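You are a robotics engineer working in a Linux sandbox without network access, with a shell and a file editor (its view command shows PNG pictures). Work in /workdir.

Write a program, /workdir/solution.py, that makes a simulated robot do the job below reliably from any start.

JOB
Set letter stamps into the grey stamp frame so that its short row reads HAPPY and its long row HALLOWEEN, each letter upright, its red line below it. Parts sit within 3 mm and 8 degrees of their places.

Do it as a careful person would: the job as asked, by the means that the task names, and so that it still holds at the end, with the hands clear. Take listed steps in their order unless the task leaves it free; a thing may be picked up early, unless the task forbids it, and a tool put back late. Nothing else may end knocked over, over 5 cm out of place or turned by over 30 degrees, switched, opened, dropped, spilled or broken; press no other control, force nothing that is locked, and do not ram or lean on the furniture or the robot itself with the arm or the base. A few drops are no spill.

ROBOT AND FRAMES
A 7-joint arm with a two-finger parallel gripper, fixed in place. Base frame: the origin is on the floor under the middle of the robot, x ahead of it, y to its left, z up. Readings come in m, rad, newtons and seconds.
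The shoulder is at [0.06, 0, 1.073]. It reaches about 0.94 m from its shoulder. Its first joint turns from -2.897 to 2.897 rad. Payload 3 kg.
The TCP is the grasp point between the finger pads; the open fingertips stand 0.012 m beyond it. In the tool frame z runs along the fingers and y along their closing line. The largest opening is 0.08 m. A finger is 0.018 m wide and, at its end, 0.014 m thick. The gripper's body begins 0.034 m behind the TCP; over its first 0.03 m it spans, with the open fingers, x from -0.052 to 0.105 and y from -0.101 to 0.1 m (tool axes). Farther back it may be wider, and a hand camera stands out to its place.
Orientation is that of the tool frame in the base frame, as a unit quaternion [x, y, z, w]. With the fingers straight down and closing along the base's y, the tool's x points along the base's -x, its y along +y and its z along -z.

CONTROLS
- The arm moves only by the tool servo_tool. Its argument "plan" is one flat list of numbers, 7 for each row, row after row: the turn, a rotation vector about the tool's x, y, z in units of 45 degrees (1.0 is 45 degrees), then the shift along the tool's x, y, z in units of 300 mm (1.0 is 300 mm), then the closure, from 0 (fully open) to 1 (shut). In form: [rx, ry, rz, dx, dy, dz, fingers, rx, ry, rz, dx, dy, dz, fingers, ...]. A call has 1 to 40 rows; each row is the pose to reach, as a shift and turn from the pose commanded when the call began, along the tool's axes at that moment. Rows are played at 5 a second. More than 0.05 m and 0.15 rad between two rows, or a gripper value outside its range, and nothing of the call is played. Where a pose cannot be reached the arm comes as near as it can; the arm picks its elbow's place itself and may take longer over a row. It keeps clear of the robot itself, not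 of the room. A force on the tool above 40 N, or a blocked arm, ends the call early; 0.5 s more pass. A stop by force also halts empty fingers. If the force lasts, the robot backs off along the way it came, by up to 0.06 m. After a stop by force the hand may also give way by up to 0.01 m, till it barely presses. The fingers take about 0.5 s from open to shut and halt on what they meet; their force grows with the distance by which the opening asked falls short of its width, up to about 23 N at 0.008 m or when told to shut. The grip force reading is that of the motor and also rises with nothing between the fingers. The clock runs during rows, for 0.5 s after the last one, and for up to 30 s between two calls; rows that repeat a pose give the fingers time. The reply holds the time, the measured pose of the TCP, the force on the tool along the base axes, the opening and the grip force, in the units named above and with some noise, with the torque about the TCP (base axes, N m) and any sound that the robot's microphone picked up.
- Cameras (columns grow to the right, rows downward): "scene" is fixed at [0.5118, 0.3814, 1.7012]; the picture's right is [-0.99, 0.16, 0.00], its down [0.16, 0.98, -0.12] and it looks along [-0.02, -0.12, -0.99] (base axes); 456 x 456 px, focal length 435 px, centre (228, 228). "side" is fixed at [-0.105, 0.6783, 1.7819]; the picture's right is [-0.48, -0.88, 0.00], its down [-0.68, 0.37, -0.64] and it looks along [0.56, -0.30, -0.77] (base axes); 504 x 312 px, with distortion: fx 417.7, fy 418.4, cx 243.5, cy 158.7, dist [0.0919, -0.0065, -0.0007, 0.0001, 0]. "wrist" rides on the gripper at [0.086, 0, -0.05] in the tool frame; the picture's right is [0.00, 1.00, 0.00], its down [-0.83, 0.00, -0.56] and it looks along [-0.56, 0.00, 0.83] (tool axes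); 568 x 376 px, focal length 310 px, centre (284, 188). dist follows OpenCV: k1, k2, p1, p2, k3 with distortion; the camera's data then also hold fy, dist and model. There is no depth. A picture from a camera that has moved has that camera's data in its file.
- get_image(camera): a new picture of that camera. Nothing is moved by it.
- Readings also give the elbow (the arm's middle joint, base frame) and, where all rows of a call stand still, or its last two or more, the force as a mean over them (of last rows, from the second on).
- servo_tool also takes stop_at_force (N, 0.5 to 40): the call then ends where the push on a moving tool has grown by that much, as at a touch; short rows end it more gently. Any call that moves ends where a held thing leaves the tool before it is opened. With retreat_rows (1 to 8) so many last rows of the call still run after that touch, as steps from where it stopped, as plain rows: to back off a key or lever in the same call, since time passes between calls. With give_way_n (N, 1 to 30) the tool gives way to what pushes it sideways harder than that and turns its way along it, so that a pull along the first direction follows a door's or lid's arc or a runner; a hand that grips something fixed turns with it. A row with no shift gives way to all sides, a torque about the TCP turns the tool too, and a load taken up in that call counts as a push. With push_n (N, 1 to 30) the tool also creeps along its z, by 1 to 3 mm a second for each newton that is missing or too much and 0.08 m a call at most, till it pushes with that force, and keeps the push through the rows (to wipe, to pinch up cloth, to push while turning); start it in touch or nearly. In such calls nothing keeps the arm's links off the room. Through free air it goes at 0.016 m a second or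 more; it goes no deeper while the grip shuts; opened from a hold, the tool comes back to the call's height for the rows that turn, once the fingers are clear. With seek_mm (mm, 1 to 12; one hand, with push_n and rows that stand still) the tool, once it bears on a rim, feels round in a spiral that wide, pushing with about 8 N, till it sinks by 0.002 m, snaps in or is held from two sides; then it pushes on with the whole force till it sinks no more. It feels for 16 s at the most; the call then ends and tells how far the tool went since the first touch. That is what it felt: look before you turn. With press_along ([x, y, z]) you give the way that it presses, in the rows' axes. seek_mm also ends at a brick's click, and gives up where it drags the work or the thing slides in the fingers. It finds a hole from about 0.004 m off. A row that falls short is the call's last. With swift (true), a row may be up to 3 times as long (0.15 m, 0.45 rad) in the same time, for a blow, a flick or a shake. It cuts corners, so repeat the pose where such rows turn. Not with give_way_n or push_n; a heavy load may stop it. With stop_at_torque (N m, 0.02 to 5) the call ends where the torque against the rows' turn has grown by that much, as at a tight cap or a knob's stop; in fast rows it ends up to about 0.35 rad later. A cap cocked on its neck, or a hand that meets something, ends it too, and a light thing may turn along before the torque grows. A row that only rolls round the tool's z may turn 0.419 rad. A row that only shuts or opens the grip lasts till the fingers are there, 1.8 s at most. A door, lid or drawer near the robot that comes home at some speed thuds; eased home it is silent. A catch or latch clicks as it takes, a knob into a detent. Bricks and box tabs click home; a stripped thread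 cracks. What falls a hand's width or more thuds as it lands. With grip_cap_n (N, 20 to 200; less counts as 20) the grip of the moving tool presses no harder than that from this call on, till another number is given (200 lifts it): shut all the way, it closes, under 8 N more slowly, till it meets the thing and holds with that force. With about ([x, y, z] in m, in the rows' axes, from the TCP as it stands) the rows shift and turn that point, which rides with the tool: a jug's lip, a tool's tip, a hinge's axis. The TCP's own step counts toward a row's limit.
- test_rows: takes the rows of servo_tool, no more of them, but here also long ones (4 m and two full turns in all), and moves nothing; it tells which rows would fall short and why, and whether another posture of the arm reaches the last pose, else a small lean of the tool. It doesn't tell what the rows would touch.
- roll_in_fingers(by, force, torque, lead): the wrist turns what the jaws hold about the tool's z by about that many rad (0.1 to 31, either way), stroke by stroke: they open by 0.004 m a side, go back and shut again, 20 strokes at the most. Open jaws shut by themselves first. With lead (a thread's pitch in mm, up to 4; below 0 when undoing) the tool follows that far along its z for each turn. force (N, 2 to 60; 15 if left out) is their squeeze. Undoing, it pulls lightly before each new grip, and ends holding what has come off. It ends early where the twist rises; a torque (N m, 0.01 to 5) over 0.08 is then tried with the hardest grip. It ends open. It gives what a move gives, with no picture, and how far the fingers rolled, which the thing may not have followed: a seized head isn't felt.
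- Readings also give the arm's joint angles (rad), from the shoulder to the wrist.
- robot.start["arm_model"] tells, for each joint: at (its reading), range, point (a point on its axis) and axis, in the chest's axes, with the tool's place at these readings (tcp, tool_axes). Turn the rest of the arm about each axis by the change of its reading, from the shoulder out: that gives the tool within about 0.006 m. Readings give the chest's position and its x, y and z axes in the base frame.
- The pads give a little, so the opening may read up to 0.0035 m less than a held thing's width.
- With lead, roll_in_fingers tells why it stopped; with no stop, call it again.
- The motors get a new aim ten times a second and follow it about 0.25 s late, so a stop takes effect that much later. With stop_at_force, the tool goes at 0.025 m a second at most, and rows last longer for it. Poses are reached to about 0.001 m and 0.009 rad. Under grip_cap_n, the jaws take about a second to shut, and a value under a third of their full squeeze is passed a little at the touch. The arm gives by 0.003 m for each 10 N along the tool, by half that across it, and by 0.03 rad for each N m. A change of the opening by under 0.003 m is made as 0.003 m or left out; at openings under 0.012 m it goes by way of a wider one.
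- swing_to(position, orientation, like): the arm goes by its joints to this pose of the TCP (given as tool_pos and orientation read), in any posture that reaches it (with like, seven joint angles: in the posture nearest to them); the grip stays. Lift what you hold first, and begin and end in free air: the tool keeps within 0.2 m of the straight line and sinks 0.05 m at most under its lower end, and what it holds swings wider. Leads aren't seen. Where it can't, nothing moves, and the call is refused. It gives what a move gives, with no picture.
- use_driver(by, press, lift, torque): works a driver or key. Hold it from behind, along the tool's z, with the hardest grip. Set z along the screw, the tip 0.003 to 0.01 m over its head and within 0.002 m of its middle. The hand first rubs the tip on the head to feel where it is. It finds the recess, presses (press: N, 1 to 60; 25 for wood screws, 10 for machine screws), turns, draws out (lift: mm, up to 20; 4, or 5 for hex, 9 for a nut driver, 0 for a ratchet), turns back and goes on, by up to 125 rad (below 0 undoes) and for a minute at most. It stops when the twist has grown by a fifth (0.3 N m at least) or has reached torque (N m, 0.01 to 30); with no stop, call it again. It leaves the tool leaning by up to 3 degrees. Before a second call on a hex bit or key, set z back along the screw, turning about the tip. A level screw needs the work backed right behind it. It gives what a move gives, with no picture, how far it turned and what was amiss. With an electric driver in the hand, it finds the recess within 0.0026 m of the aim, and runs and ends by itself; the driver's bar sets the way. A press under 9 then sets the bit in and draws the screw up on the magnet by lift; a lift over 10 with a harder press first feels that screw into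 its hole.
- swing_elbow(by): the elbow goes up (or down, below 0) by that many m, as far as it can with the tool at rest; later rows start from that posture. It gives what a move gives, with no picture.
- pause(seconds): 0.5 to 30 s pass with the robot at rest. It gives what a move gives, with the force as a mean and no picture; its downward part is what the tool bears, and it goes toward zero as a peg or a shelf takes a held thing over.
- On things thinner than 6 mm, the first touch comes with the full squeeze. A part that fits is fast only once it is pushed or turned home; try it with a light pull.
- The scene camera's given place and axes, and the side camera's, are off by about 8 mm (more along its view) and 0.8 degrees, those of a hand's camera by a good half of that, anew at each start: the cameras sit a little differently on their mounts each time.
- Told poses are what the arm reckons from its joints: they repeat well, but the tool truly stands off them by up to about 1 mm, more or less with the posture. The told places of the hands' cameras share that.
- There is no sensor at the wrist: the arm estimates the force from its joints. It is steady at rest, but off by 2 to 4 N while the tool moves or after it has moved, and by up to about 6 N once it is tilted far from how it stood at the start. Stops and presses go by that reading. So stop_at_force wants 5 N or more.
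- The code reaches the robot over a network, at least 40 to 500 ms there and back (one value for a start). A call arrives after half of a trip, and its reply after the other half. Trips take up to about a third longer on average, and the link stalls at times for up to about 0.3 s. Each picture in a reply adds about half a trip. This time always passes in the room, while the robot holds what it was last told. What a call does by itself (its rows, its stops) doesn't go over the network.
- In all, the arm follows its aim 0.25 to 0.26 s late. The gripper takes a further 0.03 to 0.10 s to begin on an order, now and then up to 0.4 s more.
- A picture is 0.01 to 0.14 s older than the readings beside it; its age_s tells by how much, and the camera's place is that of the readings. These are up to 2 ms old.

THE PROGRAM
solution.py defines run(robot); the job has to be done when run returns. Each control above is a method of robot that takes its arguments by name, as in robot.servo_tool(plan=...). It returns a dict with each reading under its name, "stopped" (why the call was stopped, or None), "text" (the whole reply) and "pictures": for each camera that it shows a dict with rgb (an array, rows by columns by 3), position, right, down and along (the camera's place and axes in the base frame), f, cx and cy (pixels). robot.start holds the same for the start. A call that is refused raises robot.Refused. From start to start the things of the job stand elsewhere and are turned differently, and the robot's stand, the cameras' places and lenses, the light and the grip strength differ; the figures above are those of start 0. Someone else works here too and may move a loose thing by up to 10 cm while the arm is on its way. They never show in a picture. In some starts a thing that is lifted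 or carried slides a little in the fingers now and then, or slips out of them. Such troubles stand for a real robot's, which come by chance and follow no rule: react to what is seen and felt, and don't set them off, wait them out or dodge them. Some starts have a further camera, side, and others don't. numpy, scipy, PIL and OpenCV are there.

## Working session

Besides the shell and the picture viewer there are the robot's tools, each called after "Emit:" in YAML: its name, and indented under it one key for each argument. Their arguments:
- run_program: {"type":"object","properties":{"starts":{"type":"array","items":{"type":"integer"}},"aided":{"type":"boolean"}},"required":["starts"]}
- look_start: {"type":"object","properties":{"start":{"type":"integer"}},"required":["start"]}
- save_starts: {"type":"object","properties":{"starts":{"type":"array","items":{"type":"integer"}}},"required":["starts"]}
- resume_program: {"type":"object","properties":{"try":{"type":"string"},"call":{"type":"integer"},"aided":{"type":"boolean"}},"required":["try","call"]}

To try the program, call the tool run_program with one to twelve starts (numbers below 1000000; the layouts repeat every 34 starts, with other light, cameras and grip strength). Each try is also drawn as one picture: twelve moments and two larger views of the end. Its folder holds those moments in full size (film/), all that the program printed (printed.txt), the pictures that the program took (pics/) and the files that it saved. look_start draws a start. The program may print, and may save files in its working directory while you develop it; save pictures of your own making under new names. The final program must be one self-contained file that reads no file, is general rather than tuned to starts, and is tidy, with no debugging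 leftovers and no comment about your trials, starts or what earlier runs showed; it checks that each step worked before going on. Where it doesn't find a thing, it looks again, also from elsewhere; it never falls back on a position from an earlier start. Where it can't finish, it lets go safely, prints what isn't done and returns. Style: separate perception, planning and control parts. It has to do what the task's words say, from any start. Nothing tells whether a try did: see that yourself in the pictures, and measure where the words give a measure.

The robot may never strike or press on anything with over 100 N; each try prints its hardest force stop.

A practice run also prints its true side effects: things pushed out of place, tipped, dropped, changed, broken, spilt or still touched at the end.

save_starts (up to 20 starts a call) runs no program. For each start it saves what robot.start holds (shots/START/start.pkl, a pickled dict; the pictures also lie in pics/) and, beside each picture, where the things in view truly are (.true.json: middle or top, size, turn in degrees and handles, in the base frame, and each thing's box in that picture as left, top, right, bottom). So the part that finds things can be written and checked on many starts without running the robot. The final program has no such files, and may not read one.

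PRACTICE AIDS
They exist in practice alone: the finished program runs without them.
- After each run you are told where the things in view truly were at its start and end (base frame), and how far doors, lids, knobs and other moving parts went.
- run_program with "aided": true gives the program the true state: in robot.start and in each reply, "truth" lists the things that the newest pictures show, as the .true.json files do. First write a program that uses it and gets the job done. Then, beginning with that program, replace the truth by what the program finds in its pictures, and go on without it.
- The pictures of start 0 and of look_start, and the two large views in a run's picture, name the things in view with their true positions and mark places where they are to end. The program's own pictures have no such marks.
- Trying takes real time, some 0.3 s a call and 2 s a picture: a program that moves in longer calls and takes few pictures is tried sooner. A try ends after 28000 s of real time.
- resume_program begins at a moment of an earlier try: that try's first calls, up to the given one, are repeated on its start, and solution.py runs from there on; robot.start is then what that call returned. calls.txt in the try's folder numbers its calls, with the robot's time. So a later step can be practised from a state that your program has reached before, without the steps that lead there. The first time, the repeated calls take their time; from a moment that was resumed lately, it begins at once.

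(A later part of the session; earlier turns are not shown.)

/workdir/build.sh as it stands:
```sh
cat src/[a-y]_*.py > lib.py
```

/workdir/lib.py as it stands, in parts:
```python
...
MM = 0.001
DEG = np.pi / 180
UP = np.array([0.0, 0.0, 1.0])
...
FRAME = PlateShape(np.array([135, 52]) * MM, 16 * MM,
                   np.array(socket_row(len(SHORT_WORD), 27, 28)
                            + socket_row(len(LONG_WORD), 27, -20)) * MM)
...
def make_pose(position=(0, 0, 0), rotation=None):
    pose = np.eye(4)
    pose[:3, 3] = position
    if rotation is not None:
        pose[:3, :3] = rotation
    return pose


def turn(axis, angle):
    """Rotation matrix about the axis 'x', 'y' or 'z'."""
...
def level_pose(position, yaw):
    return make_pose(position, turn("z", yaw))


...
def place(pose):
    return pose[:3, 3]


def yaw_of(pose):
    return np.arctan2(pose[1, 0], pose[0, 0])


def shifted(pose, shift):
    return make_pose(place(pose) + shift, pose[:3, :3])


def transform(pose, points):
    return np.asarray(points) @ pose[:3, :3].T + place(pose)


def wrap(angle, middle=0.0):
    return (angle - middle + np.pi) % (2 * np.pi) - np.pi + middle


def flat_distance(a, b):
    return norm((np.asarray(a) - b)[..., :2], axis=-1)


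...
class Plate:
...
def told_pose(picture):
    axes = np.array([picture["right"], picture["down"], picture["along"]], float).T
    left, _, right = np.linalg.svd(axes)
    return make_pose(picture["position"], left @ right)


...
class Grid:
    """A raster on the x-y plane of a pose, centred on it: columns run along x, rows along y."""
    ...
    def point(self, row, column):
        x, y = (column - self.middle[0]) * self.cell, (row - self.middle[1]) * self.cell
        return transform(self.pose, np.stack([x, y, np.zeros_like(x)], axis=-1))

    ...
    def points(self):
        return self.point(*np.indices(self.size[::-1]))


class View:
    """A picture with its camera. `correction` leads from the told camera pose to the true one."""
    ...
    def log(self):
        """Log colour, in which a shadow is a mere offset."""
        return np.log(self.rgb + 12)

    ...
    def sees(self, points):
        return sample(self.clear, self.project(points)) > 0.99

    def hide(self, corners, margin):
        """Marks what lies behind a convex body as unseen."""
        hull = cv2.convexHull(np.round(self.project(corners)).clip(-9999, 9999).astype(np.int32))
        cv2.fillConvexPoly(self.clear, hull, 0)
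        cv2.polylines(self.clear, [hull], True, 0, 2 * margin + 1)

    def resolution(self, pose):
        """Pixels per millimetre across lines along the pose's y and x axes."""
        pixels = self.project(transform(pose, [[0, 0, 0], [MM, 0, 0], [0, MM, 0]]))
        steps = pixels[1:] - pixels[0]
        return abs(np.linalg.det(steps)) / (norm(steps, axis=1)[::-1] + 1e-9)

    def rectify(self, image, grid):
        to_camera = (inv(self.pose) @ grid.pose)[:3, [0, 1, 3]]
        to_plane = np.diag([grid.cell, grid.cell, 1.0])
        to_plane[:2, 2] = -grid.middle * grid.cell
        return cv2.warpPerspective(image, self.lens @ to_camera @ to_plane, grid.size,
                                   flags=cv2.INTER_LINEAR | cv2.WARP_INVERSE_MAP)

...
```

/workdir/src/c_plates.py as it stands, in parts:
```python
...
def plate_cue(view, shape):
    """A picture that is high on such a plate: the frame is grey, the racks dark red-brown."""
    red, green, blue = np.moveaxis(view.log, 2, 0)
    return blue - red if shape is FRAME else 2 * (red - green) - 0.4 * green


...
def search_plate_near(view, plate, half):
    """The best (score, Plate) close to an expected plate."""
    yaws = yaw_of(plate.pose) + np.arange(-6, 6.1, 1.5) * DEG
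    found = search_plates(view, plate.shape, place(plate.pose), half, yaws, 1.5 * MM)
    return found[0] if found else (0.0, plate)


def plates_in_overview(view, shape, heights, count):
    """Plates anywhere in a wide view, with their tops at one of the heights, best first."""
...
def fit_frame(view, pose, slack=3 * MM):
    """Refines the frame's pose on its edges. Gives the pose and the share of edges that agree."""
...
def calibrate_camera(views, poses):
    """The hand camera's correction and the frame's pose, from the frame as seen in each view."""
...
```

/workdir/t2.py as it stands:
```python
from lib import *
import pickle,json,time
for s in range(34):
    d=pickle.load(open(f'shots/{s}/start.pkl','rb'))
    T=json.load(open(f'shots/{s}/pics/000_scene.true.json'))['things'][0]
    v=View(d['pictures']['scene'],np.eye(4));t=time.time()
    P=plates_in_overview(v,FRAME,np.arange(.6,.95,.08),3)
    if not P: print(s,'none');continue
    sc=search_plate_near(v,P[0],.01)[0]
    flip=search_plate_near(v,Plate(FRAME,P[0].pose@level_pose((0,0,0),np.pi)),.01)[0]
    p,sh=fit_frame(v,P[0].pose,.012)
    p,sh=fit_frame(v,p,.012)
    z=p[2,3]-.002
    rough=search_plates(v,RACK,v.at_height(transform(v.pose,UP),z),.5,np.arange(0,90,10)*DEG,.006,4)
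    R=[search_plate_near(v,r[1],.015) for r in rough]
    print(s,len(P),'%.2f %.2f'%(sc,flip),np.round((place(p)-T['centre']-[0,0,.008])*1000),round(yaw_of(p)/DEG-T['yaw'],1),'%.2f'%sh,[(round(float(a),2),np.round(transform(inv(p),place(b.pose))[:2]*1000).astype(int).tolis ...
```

View /workdir/v/a.png

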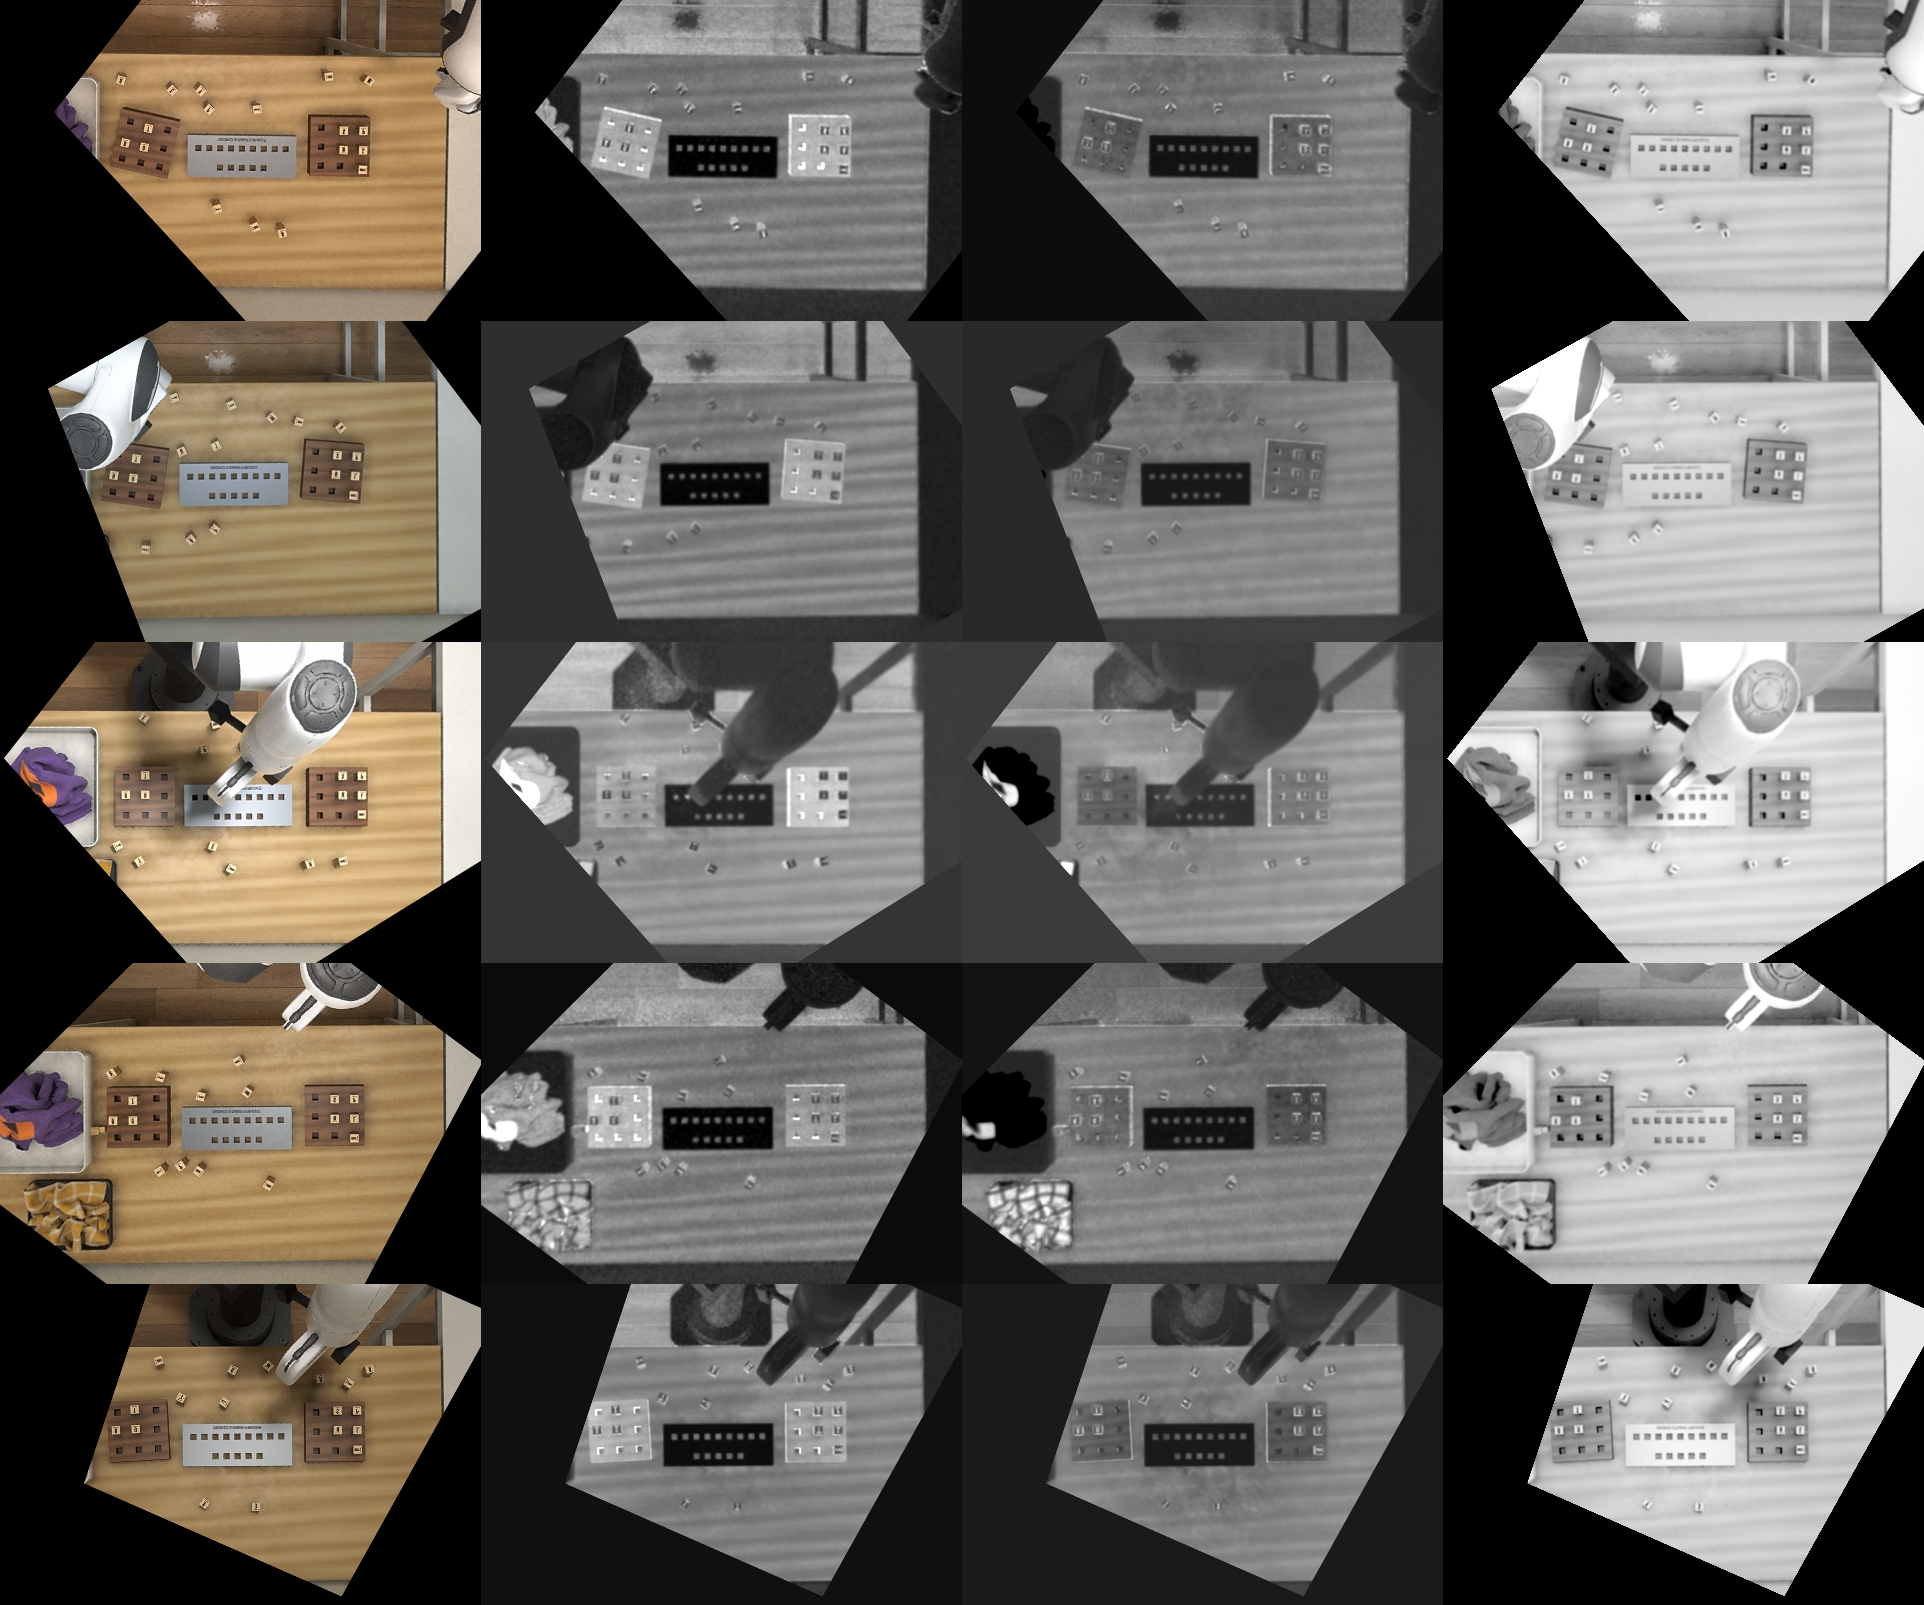

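```bash
cd /workdir; sed -i 's/else 2 \* (red - green) - 0.4 \* green/else (red - green) - 0.5 * (green - blue)/; s/the racks dark red-brown/the racks reddish/' src/c_plates.py
cat > src/h_kin.py <<'E'
# ======================================================================================
# Planning: what the arm can reach and how it gets there
# ======================================================================================

SHOULDER = np.array([0.06, 0.0, 1.073])
ARM_LENGTH = 0.7175         # shoulder to wrist, all but stretched
WRIST_OFFSET = 0.088        # from the wrist to the tool's axis
WRIST_TO_TCP = 0.207        # along the tool's axis
TWIST_RANGE = np.array([-112, 202]) * DEG
FULL_OPENING = 80 * MM
FINGERTIP = 12 * MM         # beyond the TCP
FINGERS_DOWN = np.diag([-1.0, 1.0, -1.0])


def tool_pose(position, heading, lean=0.0):
    """The camera looks towards `heading`; a positive lean swings the fingertips that way too."""
    return make_pose(position, turn("z", heading) @ turn("y", -lean) @ FINGERS_DOWN)


def heading_of(tool):
    return np.arctan2(-tool[0, 1], tool[1, 1])


def lean_of(tool):
    return np.arctan2(-tool[2, 0], -tool[2, 2])


def azimuth_of(point):
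    return np.arctan2(point[1] - SHOULDER[1], point[0] - SHOULDER[0])


def around_shoulder(azimuth, radius, z):
    return np.array([SHOULDER[0] + radius * np.cos(azimuth),
                     SHOULDER[1] + radius * np.sin(azimuth), z])


def twist_of(tool):
    return wrap(heading_of(tool) - azimuth_of(place(tool)), TWIST_RANGE.mean())


def spare_reach(tool):
    x, y, z = transform(inv(tool), SHOULDER)
    return ARM_LENGTH - np.hypot(np.hypot(x, y) - WRIST_OFFSET, z + WRIST_TO_TCP)


def within_reach(tool, margin=0.0):
    radius, twist = flat_distance(place(tool), SHOULDER), twist_of(tool)
    outward_lean = lean_of(tool) * np.cos(twist)
    return (spare_reach(tool) > margin and radius > 0.3 and TWIST_RANGE[0] < twist < TWIST_RANGE[1]
            and outward_lean < np.interp(radius, [0.35, 0.6, 0.85], [25, 42, 70]) * DEG)


def route(start, goal, stride=0.04):
    """Poses from start to goal on an arc round the shoulder, unwinding the wrist as needed."""
    def coordinates(tool):
        return np.array([azimuth_of(place(tool)), flat_distance(place(tool), SHOULDER), tool[2, 3],
                         twist_of(tool), lean_of(tool)])

    def pose_at(azimuth, radius, z, twist, lean):
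        tool = tool_pose(around_shoulder(azimuth, radius, z), azimuth + twist, lean)
        radius += 1.2 * min(spare_reach(tool), 0)
        return make_pose(around_shoulder(azimuth, radius, z), tool[:3, :3])
    first, last = coordinates(start), coordinates(goal)
    azimuth, radius, z, twist, lean = last - first
    length = norm([azimuth * max(first[1], last[1]), radius, z])
    count = int(max(length / stride, np.hypot(azimuth + twist, lean) / 0.135)) + 1
    return [pose_at(*values) for values in np.linspace(first, last, count + 1)[1:-1]] + [goal]


def straight(start, shift, stride):
    count = int(norm(shift) / stride) + 1
    return [shifted(start, np.asarray(shift) * (i + 1) / count) for i in range(count)]


def aiming_pose(mount, target, heading, lean, distance):
    """The tool pose that has the target a little above the middle of the hand camera's picture."""
    tool = tool_pose((0, 0, 0), heading, lean)
    return shifted(tool, target - transform(tool @ mount, np.array([0, -0.12, 1]) * distance))


E
cat > src/m_control.py <<'E'
# ======================================================================================
# Control
# ======================================================================================

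MOST_ROWS = 40


class Arm:
    """The robot's controls in terms of poses and openings."""

    def __init__(self, robot):
        self.robot = robot
        self.reading = robot.start
        self.asked_opening = robot.start["opening"]
        self.told_mount = inv(self.pose) @ told_pose(self.picture("wrist"))
        self.corrections = {"wrist": np.eye(4), "scene": np.eye(4)}

    @property
    def pose(self):
        rotation = Rotation.from_quat(self.reading["orientation"]).as_matrix()
        return make_pose(self.reading["tool_pos"], rotation)

    @property
    def opening(self):
        return self.reading["opening"]

    @property
    def mount(self):
        """The hand camera's pose in the tool frame."""
        return self.told_mount @ self.corrections["wrist"]

    def picture(self, camera):
        return self.robot.get_image(camera=camera)["pictures"][camera]

    def look(self, camera="wrist"):
        view = View(self.picture(camera), self.corrections[camera])
        if camera == "wrist":
            for side in (-1, 1):
                finger = [[x, side * (self.opening / 2 + y), z] for x in (-10 * MM, 10 * MM)
                          for y, z in np.array([[0, 12], [15, 12], [0, -12], [28, -40]]) * MM]
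                view.hide(transform(self.pose, finger), 4)
        return view

    def rows(self, poses):
        closure = float(np.clip(1 - self.asked_opening / FULL_OPENING, 0, 1))
        plan = []
        for step in inv(self.pose) @ np.array(poses):
            rotation = Rotation.from_matrix(step[:3, :3]).as_rotvec()
            plan += [*(rotation / (45 * DEG)).tolist(), *(place(step) / 0.3).tolist(), closure]
        return plan

    def can_follow(self, poses):
        keep = np.unique(np.linspace(0, len(poses) - 1, MOST_ROWS).round().astype(int))
        try:
            reply = self.robot.test_rows(plan=self.rows([poses[i] for i in keep]))
        except self.robot.Refused:
            return False
        return "row" not in str(reply.get("would fall short", ""))

    def follow(self, poses, **options):
        """Goes through the poses. Tells whether it did so without a stop."""
        for first in range(0, len(poses), MOST_ROWS):
            plan = self.rows(poses[first:first + MOST_ROWS])
            self.reading = self.robot.servo_tool(plan=plan, **options)
            if self.reading["stopped"]:
                return False
        return True

    def go(self, goal):
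        return self.follow(route(self.pose, goal)) and norm(place(self.pose) - place(goal)) < 6 * MM


E
sh build.sh; python3 t2.py | cut -d'[' -f3- | cut -c1-110 | head -40
cp lib.py solution.py; cat >> solution.py <<'E'
import pickle
def run(robot):
    arm=Arm(robot); log=[]; truth={}
    def picture(camera):
        r=robot.get_image(camera=camera)
        for t in r['truth']: truth[t['name'],tuple(t['centre'])]=t
        log.append(dict(cam=camera,pic=r['pictures'][camera],truth=r['truth'],tool=arm.pose,opening=arm.opening,tag=tag[0]))
        return r['pictures'][camera]
    arm.picture=picture; tag=['scene']
    v=arm.look('scene')
    P=plates_in_overview(v,FRAME,np.arange(.6,.95,.08),3)
    p,sh=fit_frame(v,P[0].pose,.012); p,sh=fit_frame(v,p,.012)
    az=azimuth_of(place(p))
    for s in (1,-1):
        arm.go(tool_pose(around_shoulder(az+s*55*DEG,.4,p[2,3]+.27),az+s*55*DEG)); arm.look('scene')
    views=[];poses=[];tag[0]='calib'
    for tw,lean,d in [(0,0,.25),(-90,0,.24),(-90,-20,.22),(0,10,.21),(90,15,.2),(90,-20,.22),(180,0,.22)]:
        g=aiming_pose(arm.mount,place(p),yaw_of(p)+(90+tw)*DEG,lean*DEG,d)
        ok=arm.go(g); v=arm.look(); v.clear[250:]=0
        sc,pl=search_plate_near(v,Plate(FRAME,p),.04)
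        q,sh=fit_frame(v,pl.pose,.006); q,sh=fit_frame(v,q,.003)
        print(ok,round(spare_reach(g),3),round(float(sc),2),round(sh,2),place(q).round(4))
        if not views: p=q
        views.append(v);poses.append(q)
    c,p=calibrate_camera(views,poses); arm.corrections['wrist']=c
    print('calib',place(c)*1000,place(p),yaw_of(p)/DEG)
    for v in views: print(((place(fit_frame(v,p)[0])-place(p))*1000).round(2))
    print(robot.test_rows(plan=[0,0,0,0,0,0,0])['text'])
    S=sorted([t for t in truth.values() if 'letter' in t['name']],key=lambda t:azimuth_of(t['centre']))
    rng=np.random.default_rng(0)
    for t in S:
        top=np.array(t['centre'][:2]+[t['foot_top_z'][1]])
        for d,op in ((.21,.08),(.145,.036)):
            tag[0]=('view',d,t)
            c0=[aiming_pose(arm.mount,top,h*DEG,l*DEG,d) for h in range(0,360,15) for l in (-25,-12,0,12)]
            if d<.2: c0=[g for g in c0 if g[2,3]>top[2]+.045]
            g=min([g for g in c0 if within_reach(g,.004)],key=lambda g:abs(twist_of(g)-twist_of(arm.pose))*.1+abs(lean_of(g)+(12*DEG if d>.2 else 0))+rng.random()*.1)
            arm.asked_opening=op
            if d>.2: arm.go(shifted(arm.pose,UP*.04))
            if not arm.go(g): print('short',spare_reach(g),twist_of(g)/DEG,lean_of(g)/DEG,arm.reading['text'])
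            arm.look()
    pickle.dump(dict(log=log,c=c,frame=p,mount=arm.told_mount),open('log.pkl','wb'))
E
```

```text
(0.71, [-227, -37]), (0.68, [257, -45]), (0.56, [-448, -33]), (0.33, [298, -336])] 3.5s
(0.67, [-249, -34]), (0.62, [240, 6]), (0.55, [-467, -11])] 3.2s
(0.7, [-241, -27]), (0.62, [245, -26]), (0.45, [426, -371]), (0.39, [-438, -52])] 3.2s
(0.68, [-246, -14]), (0.65, [253, -23]), (0.4, [-415, 8]), (0.33, [492, -295])] 3.3s
(0.71, [-242, -30]), (0.69, [243, -32]), (0.38, [449, -320]), (0.34, [-420, -43])] 3.5s
(0.71, [-251, -24]), (0.67, [230, -11]), (0.49, [-507, -64]), (0.4, [-245, -828])] 3.3s
(0.71, [-236, -10]), (0.67, [250, -10]), (0.64, [-438, -10]), (0.44, [442, -308])] 3.4s
(0.74, [-241, -57]), (0.63, [243, -36]), (0.5, [-460, -67]), (0.36, [-67, -644])] 3.4s
(0.66, [247, -29]), (0.64, [-246, -22]), (0.49, [451, -325]), (0.3, [-116, -337])] 3.5s
(0.67, [-269, -36]), (0.59, [229, -8]), (0.51, [-457, -41]), (0.28, [-125, -291])] 3.4s
(0.66, [-246, -24]), (0.57, [256, -34]), (0.57, [-439, -16]), (0.41, [405, -334])] 3.5s
(0.71, [-248, -5]), (0.66, [236, -39]), (0.5, [-472, 12]), (0.32, [-14, -797])] 3.3s
(0.63, [-234, -26]), (0.62, [254, -20]), (0.56, [-455, -24]), (0.36, [-291, -410])] 3.3s
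(0.72, [-260, -4]), (0.66, [235, -32]), (0.32, [190, -315]), (0.27, [-213, -283])] 3.4s
(0.68, [-242, -36]), (0.66, [243, -6]), (0.59, [-455, -63]), (0.26, [217, -362])] 3.2s
(0.66, [246, -42]), (0.7, [-233, -28]), (0.52, [-455, -22]), (0.39, [237, -336])] 3.4s
(0.7, [-233, -42]), (0.63, [252, -60]), (0.58, [-451, -34]), (0.29, [156, -341])] 3.4s
(0.66, [231, 14]), (0.68, [-256, -12]), (0.55, [-475, -21]), (0.32, [450, -457])] 3.4s
(0.66, [-249, 14]), (0.59, [-459, 44]), (0.61, [230, -61]), (0.39, [296, -366])] 3.6s
(0.68, [-261, -30]), (0.65, [248, -15]), (0.47, [-463, -12]), (0.35, [-342, -809])] 3.5s
(0.68, [-247, -28]), (0.65, [230, -71]), (0.43, [370, -386]), (0.29, [-324, -541])] 3.7s
(0.71, [-243, -29]), (0.69, [242, -29]), (0.31, [-294, -323]), (0.26, [24, -337])] 3.5s
(0.67, [240, -27]), (0.6, [-246, -28]), (0.45, [-459, -36]), (0.36, [96, -330])] 3.5s
(0.67, [-231, -34]), (0.68, [254, -44]), (0.5, [-451, -3]), (0.39, [-736, -228])] 3.5s
(0.7, [-242, -1]), (0.68, [237, -74]), (0.46, [-464, 34]), (0.41, [122, -797])] 3.5s
(0.65, [-248, -13]), (0.66, [232, -24]), (0.4, [391, -318]), (0.33, [-13, -312])] 3.6s
(0.69, [-242, -20]), (0.67, [-444, -25]), (0.69, [244, -27]), (0.4, [-307, -316])] 3.4s
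(0.76, [-448, -21]), (0.68, [-227, -23]), (0.66, [258, -31]), (0.36, [-207, -496])] 3.4s
(0.71, [-251, -6]), (0.69, [240, -46]), (0.47, [-462, 6]), (0.37, [-82, -908])] 3.7s
(0.73, [-247, -100]), (0.66, [-432, -119]), (0.69, [247, -3]), (0.35, [479, -265])] 3.4s
(0.71, [-246, -37]), (0.69, [243, -31]), (0.4, [-188, -317]), (0.29, [432, -315])] 3.5s
(0.7, [-247, -14]), (0.63, [255, 24]), (0.42, [493, -512]), (0.24, [-268, -306])] 3.5s
(0.64, [241, -58]), (0.66, [-238, 19]), (0.49, [-468, 35]), (0.3, [-361, 308])] 3.5s
(0.65, [248, -47]), (0.65, [-236, -33]), (0.4, [405, -340]), (0.38, [-304, -325])] 3.6s
```

Emit:
run_program:
  starts: [1,22,12,7]
  aided: true

```text
start 1: the program ran to its end; ended at 157 s after 101 calls; force stops 0; side effects: none; picture: runs/007_start1/film.png
truly, at the start (base frame, m): stamp frame middle [0.392, 0.489, 0.748], turned -47.0 degrees; letter h stamp middle [0.555, 0.556, 0.757], turned 161.0 degrees; letter a stamp middle [0.345, 0.687, 0.757], turned -105.0 degrees; letter p stamp middle [0.262, 0.752, 0.75], turned 153.0 degrees; letter p stamp middle [0.557, 0.257, 0.764], turned -45.0 degrees; letter y stamp middle [0.299, 0.721, 0.757], turned -62.0 degrees; letter h stamp middle [0.507, 0.584, 0.757], turned -101.0 degrees; letter a stamp middle [0.504, 0.179, 0.757], turned -106.0 degrees; letter l stamp middle [0.294, 0.464, 0.757], turned 77.0 degrees; letter l stamp middle [0.59, 0.291, 0.764], turned -45.0 degrees; letter o stamp middle [0.199, 0.646, 0.764], turned -48.0 degrees; letter w stamp middle [0.307, 0.396, 0.757], turned -26.0 degrees; letter e stamp middle [0.285, 0.78, 0.757], turned -24.0 degrees; letter e stamp middle [0.457, 0.563, 0.757], turned -134.0 degrees; letter n stamp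 middle [0.557, 0.324, 0.764], turned 135.0 degrees; letter s stamp middle [0.524, 0.291, 0.764], turned -45.0 degrees
truly, at the end (base frame, m): stamp frame middle [0.392, 0.489, 0.748], turned -47.0 degrees; letter h stamp middle [0.555, 0.556, 0.757], turned 161.0 degrees; letter a stamp middle [0.345, 0.687, 0.757], turned -105.0 degrees; letter p stamp middle [0.262, 0.752, 0.75], turned 153.0 degrees; letter p stamp middle [0.557, 0.257, 0.764], turned -45.0 degrees; letter y stamp middle [0.299, 0.721, 0.757], turned -62.0 degrees; letter h stamp middle [0.507, 0.584, 0.757], turned -101.0 degrees; letter a stamp middle [0.504, 0.179, 0.757], turned -106.0 degrees; letter l stamp middle [0.294, 0.464, 0.757], turned 77.0 degrees; letter l stamp middle [0.59, 0.291, 0.764], turned -45.0 degrees; letter o stamp middle [0.199, 0.646, 0.764], turned -48.0 degrees; letter w stamp middle [0.307, 0.396, 0.757], turned -26.0 degrees; letter e stamp middle [0.285, 0.78, 0.757], turned -24.0 degrees; letter e stamp middle [0.457, 0.563, 0.757], turned -134.0 degrees; letter n stamp middle [0.557, 0.324, 0.764], turned 135.0 degrees; letter t stamp middle [0.164, 0.615, 0.764], turned -48.0 degrees
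True 0.231 0.64 0.95 [0.3912 0.485  0.7625]
True 0.209 0.89 0.96 [0.3876 0.4916 0.7633]
True 0.231 0.88 0.93 [0.3894 0.4891 0.7642]
True 0.286 0.92 0.99 [0.3902 0.484  0.7619]
True 0.23 0.89 0.89 [0.3995 0.4868 0.7615]
True 0.184 0.92 0.98 [0.3961 0.4906 0.7638]
True 0.201 0.91 0.95 [0.3941 0.495  0.763 ]
calib [3.6005539  1.52961241 8.67330871] [0.3926892  0.48994257 0.75559471] -46.840966071560935
[ 0.06  0.06 -0.34]
[0.04 0.27 0.24]
[-0.09 -0.15  0.27]
[-0.03  0.09 -0.02]
[ 0.22 -0.18  0.17]
[ 0.2  -0.03 -0.08]
[-0.08 -0.05  0.11]
every row is in reach

start 22: the program ran to its end; ended at 133 s after 101 calls; force stops 0; side effects: none; picture: runs/007_start22/film.png
truly, at the start (base frame, m): stamp frame middle [0.479, 0.515, 0.748], turned -45.0 degrees; letter h stamp middle [0.485, 0.644, 0.757], turned 80.0 degrees; letter a stamp middle [0.172, 0.624, 0.757], turned 101.0 degrees; letter p stamp middle [0.445, 0.666, 0.757], turned -81.0 degrees; letter p stamp middle [0.628, 0.257, 0.764], turned -45.0 degrees; letter y stamp middle [0.419, 0.71, 0.757], turned 10.0 degrees; letter h stamp middle [0.628, 0.551, 0.757], turned -104.0 degrees; letter a stamp middle [0.367, 0.39, 0.757], turned 16.0 degrees; letter l stamp middle [0.242, 0.754, 0.75], turned 40.0 degrees; letter l stamp middle [0.661, 0.291, 0.764], turned -45.0 degrees; letter o stamp middle [0.288, 0.663, 0.764], turned -45.0 degrees; letter w stamp middle [0.434, 0.428, 0.757], turned -99.0 degrees; letter e stamp middle [0.261, 0.548, 0.757], turned -116.0 degrees; letter e stamp middle [0.362, 0.513, 0.757], turned -121.0 degrees; letter n stamp middle [0.628, 0.324, 0.764], turned 135.0 degrees; letter s stamp middle [0.595, 0.291, 0.764], turned -45.0 degrees
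truly, at the end (base frame, m): stamp frame middle [0.479, 0.515, 0.748], turned -45.0 degrees; letter h stamp middle [0.485, 0.644, 0.757], turned 80.0 degrees; letter a stamp middle [0.172, 0.624, 0.757], turned 101.0 degrees; letter p stamp middle [0.445, 0.666, 0.757], turned -81.0 degrees; letter p stamp middle [0.628, 0.257, 0.764], turned -45.0 degrees; letter y stamp middle [0.419, 0.71, 0.757], turned 10.0 degrees; letter h stamp middle [0.628, 0.551, 0.757], turned -104.0 degrees; letter a stamp middle [0.367, 0.39, 0.757], turned 16.0 degrees; letter l stamp middle [0.242, 0.754, 0.75], turned 40.0 degrees; letter l stamp middle [0.661, 0.291, 0.764], turned -45.0 degrees; letter o stamp middle [0.288, 0.663, 0.764], turned -45.0 degrees; letter w stamp middle [0.434, 0.428, 0.757], turned -99.0 degrees; letter e stamp middle [0.261, 0.548, 0.757], turned -116.0 degrees; letter e stamp middle [0.362, 0.513, 0.757], turned -121.0 degrees; letter n stamp middle [0.628, 0.324, 0.764], turned 135.0 degrees; letter t stamp middle [0.255, 0.63, 0.764], turned -45.0 degrees
True 0.16 0.67 0.97 [0.4813 0.5231 0.7486]
True 0.129 0.87 0.93 [0.4859 0.5141 0.7486]
True 0.137 0.87 0.96 [0.4852 0.516  0.7475]
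True 0.203 0.87 0.94 [0.4819 0.5244 0.7505]
True 0.138 0.83 0.8 [0.4708 0.5198 0.7513]
True 0.113 0.9 1.0 [0.4735 0.5167 0.7469]
True 0.117 0.9 0.95 [0.4766 0.5093 0.749 ]
calib [-4.8552128  -4.22456165 -8.46021511] [0.47909509 0.51639425 0.75472376] -45.01558703641808
[ 0.04 -0.09 -0.48]
[-0.17 -0.02 -0.25]
[0.64 0.06 0.13]
[-0.08  0.05  0.13]
[0.16 0.06 0.25]
[-0.02 -0.22 -0.38]
[-0.12  0.08  0.1 ]
every row is in reach

start 12: the program ran to its end; ended at 119 s after 101 calls; force stops 0; side effects: none; picture: runs/007_start12/film.png
truly, at the start (base frame, m): stamp frame middle [0.467, 0.373, 0.748], turned -45.0 degrees; letter h stamp middle [0.287, 0.277, 0.757], turned 33.0 degrees; letter a stamp middle [0.563, 0.5, 0.757], turned -106.0 degrees; letter p stamp middle [0.311, 0.339, 0.757], turned -53.0 degrees; letter p stamp middle [0.628, 0.116, 0.764], turned -45.0 degrees; letter y stamp middle [0.328, 0.656, 0.757], turned -162.0 degrees; letter h stamp middle [0.691, 0.355, 0.757], turned -64.0 degrees; letter a stamp middle [0.745, 0.292, 0.757], turned 33.0 degrees; letter l stamp middle [0.392, 0.646, 0.757], turned 102.0 degrees; letter l stamp middle [0.661, 0.149, 0.764], turned -45.0 degrees; letter o stamp middle [0.289, 0.522, 0.764], turned -45.0 degrees; letter w stamp middle [0.372, 0.262, 0.757], turned 118.0 degrees; letter e stamp middle [0.153, 0.39, 0.757], turned -10.0 degrees; letter e stamp middle [0.493, 0.492, 0.757], turned -25.0 degrees; letter n stamp middle [0.628, 0.182, 0.764], turned 135.0 degrees; letter t stamp middle [0.255, 0.489, 0.764], turned -45.0 degrees
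truly, at the end (base frame, m): stamp frame middle [0.467, 0.373, 0.748], turned -45.0 degrees; letter h stamp middle [0.287, 0.277, 0.757], turned 33.0 degrees; letter a stamp middle [0.563, 0.5, 0.757], turned -106.0 degrees; letter p stamp middle [0.311, 0.339, 0.757], turned -53.0 degrees; letter p stamp middle [0.628, 0.116, 0.764], turned -45.0 degrees; letter y stamp middle [0.328, 0.656, 0.757], turned -162.0 degrees; letter h stamp middle [0.691, 0.355, 0.757], turned -64.0 degrees; letter a stamp middle [0.745, 0.292, 0.757], turned 33.0 degrees; letter l stamp middle [0.392, 0.646, 0.757], turned 102.0 degrees; letter l stamp middle [0.661, 0.149, 0.764], turned -45.0 degrees; letter o stamp middle [0.289, 0.522, 0.764], turned -45.0 degrees; letter w stamp middle [0.372, 0.262, 0.757], turned 118.0 degrees; letter e stamp middle [0.153, 0.39, 0.757], turned -10.0 degrees; letter e stamp middle [0.493, 0.492, 0.757], turned -25.0 degrees; letter n stamp middle [0.628, 0.182, 0.764], turned 135.0 degrees; letter t stamp middle [0.255, 0.489, 0.764], turned -45.0 degrees
True 0.273 0.87 0.99 [0.4671 0.3759 0.7511]
True 0.249 0.91 0.98 [0.4699 0.3739 0.7512]
True 0.237 0.87 0.95 [0.469 0.375 0.751]
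True 0.321 0.92 0.97 [0.4675 0.3764 0.7514]
True 0.24 0.87 0.96 [0.4644 0.3737 0.7516]
True 0.244 0.91 1.0 [0.4664 0.3721 0.7506]
True 0.234 0.92 0.98 [0.468  0.3714 0.7508]
calib [-2.99431255  1.46452739 -4.10740053] [0.46759027 0.37359481 0.75513886] -45.05489441773957
[-0.09  0.06  0.01]
[-0.02 -0.13  0.11]
[ 0.1  -0.08  0.21]
[-0.04 -0.07  0.13]
[-0.09 -0.05  0.09]
[ 0.15  0.06 -0.27]
[-0.02  0.06 -0.22]
every row is in reach

start 7: the program ran to its end; ended at 110 s after 101 calls; force stops 0; side effects: none; picture: runs/007_start7/film.png
truly, at the start (base frame, m): stamp frame middle [0.562, 0.454, 0.748], turned -48.0 degrees; letter h stamp middle [0.455, 0.396, 0.757], turned -133.0 degrees; letter a stamp middle [0.3, 0.419, 0.757], turned -139.0 degrees; letter p stamp middle [0.446, 0.674, 0.757], turned -134.0 degrees; letter p stamp middle [0.699, 0.187, 0.764], turned -45.0 degrees; letter y stamp middle [0.236, 0.561, 0.757], turned -98.0 degrees; letter h stamp middle [0.569, 0.212, 0.757], turned 131.0 degrees; letter a stamp middle [0.811, 0.462, 0.757], turned -65.0 degrees; letter l stamp middle [0.257, 0.513, 0.757], turned -133.0 degrees; letter l stamp middle [0.732, 0.22, 0.764], turned -45.0 degrees; letter o stamp middle [0.359, 0.593, 0.764], turned -45.0 degrees; letter w stamp middle [0.414, 0.41, 0.757], turned 161.0 degrees; letter e stamp middle [0.509, 0.677, 0.757], turned -26.0 degrees; letter e stamp middle [0.636, 0.112, 0.757], turned -17.0 degrees; letter n stamp middle [0.699, 0.253, 0.764], turned 135.0 degrees; letter s stamp middle [0.665, 0.22, 0.764], turned -45.0 degrees
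truly, at the end (base frame, m): stamp frame middle [0.562, 0.454, 0.748], turned -48.0 degrees; letter h stamp middle [0.455, 0.396, 0.757], turned -133.0 degrees; letter a stamp middle [0.3, 0.419, 0.757], turned -139.0 degrees; letter p stamp middle [0.446, 0.674, 0.757], turned -134.0 degrees; letter p stamp middle [0.699, 0.187, 0.764], turned -45.0 degrees; letter y stamp middle [0.236, 0.561, 0.757], turned -98.0 degrees; letter h stamp middle [0.569, 0.212, 0.757], turned 131.0 degrees; letter a stamp middle [0.811, 0.462, 0.757], turned -65.0 degrees; letter l stamp middle [0.257, 0.513, 0.757], turned -133.0 degrees; letter l stamp middle [0.732, 0.22, 0.764], turned -45.0 degrees; letter o stamp middle [0.359, 0.593, 0.764], turned -45.0 degrees; letter w stamp middle [0.414, 0.41, 0.757], turned 161.0 degrees; letter e stamp middle [0.509, 0.677, 0.757], turned -26.0 degrees; letter e stamp middle [0.636, 0.112, 0.757], turned -17.0 degrees; letter n stamp middle [0.699, 0.253, 0.764], turned 135.0 degrees; letter t stamp middle [0.326, 0.559, 0.764], turned -45.0 degrees
True 0.155 0.91 0.99 [0.5624 0.4514 0.754 ]
True 0.128 0.91 0.98 [0.5599 0.4546 0.7541]
True 0.12 0.88 1.0 [0.5599 0.4548 0.7549]
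True 0.2 0.93 1.0 [0.5624 0.452  0.7539]
True 0.122 0.88 0.92 [0.5648 0.4545 0.7536]
True 0.122 0.9 0.92 [0.5652 0.4544 0.7549]
True 0.113 0.93 0.97 [0.5633 0.4562 0.7538]
calib [1.10613806 0.35824578 0.58701725] [0.56266663 0.45428026 0.75468039] -47.048614047375736
[ 0.03 -0.22  0.04]
[-0.1   0.02  0.19]
[-0.09  0.12  0.01]
[-0.09  0.06  0.03]
[-0.05  0.13 -0.03]
[-0.15  0.49 -0.03]
[ 0.36 -0.6  -0.27]
every row is in reach
```

```bash
cd /workdir; cat > data.py <<'E'
from lib import *
import pickle,glob
def load(run):
    D=pickle.load(open(run+'/log.pkl','rb'))
    for e in D['log']:
        if e['cam']=='wrist':
            v=View(e['pic'],D['c'])
            for side in (-1, 1):
                finger = [[x, side * (e['opening'] / 2 + y), z] for x in (-10 * MM, 10 * MM)
                          for y, z in np.array([[0, 12], [15, 12], [0, -12], [28, -40]]) * MM]
                v.hide(transform(e['tool'], finger), 4)
        else: v=View(e['pic'],np.eye(4))
        yield D,e,v
E
cat > t4.py <<'E'
from data import *
P={}
for run in sorted(glob.glob('runs/007*')):
    for D,e,v in load(run):
        if e['cam']!='wrist': continue
        for t in e['truth']:
            if 'letter' not in t['name'] or t['tilt']: continue
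            p=level_pose(t['centre'][:2]+[t['foot_top_z'][1]-.756+D['frame'][2,3]],t['yaw']*DEG)
            g=Grid(p,.013,.0001)
            if v.sees(g.points[::40,::40]).all() and v.resolution(p).min()>1.7:
                P.setdefault(t['name'][7],[]).append((v.resolution(p).min(),v.rectify(v.rgb,g)))
out=[];A={}
for k,L in sorted(P.items()):
    L.sort(key=lambda a:-a[0]);L=L[:14]; ref=L[0][1]; acc=[];Ws=[]
    m=np.zeros((261,261),np.uint8);m[45:-45,45:-45]=1
    for r,im in L:
        try: cc,W=cv2.findTransformECC(ref[...,1].copy(),im[...,1].copy(),np.eye(2,3,dtype=np.float32),cv2.MOTION_EUCLIDEAN,(3,100,1e-5),m,15)
        except: continue
        if cc<.9: continue
        a=cv2.warpAffine(im,W,(261,261),flags=cv2.WARP_INVERSE_MAP|1);acc.append(a/np.median(a[60:200,60:200],axis=(0,1))*200);Ws.append(W)
    a=cv2.warpAffine(np.mean(acc,0),np.mean(Ws,0),(261,261));A[k]=a
    print(k,len(acc),round(L[0][0],1))
    b=a[::-1].copy();b[130,:,2]=255;b[:,130,2]=255;b[30::10,30::10]=(0,255,0);out.append(b)
pickle.dump(A,open('avg.pkl','wb'))
out+=[out[0]*0]*(15-len(out))
cv2.imwrite('v/a.png',cv2.resize(np.vstack([np.hstack(out[i:i+5]) for i in (0,5,10)]).clip(0,255).astype(np.uint8),None,fx=1.4,fy=1.4)[...,::-1])
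E
python3 t4.py
```

```text
a 10 2.1
e 10 2.5
h 9 2.5
l 13 2.5
n 11 2.4
o 8 2.6
p 13 2.4
r 1 2.0
s 5 2.0
t 5 2.0
w 4 2.6
y 6 2.0
```

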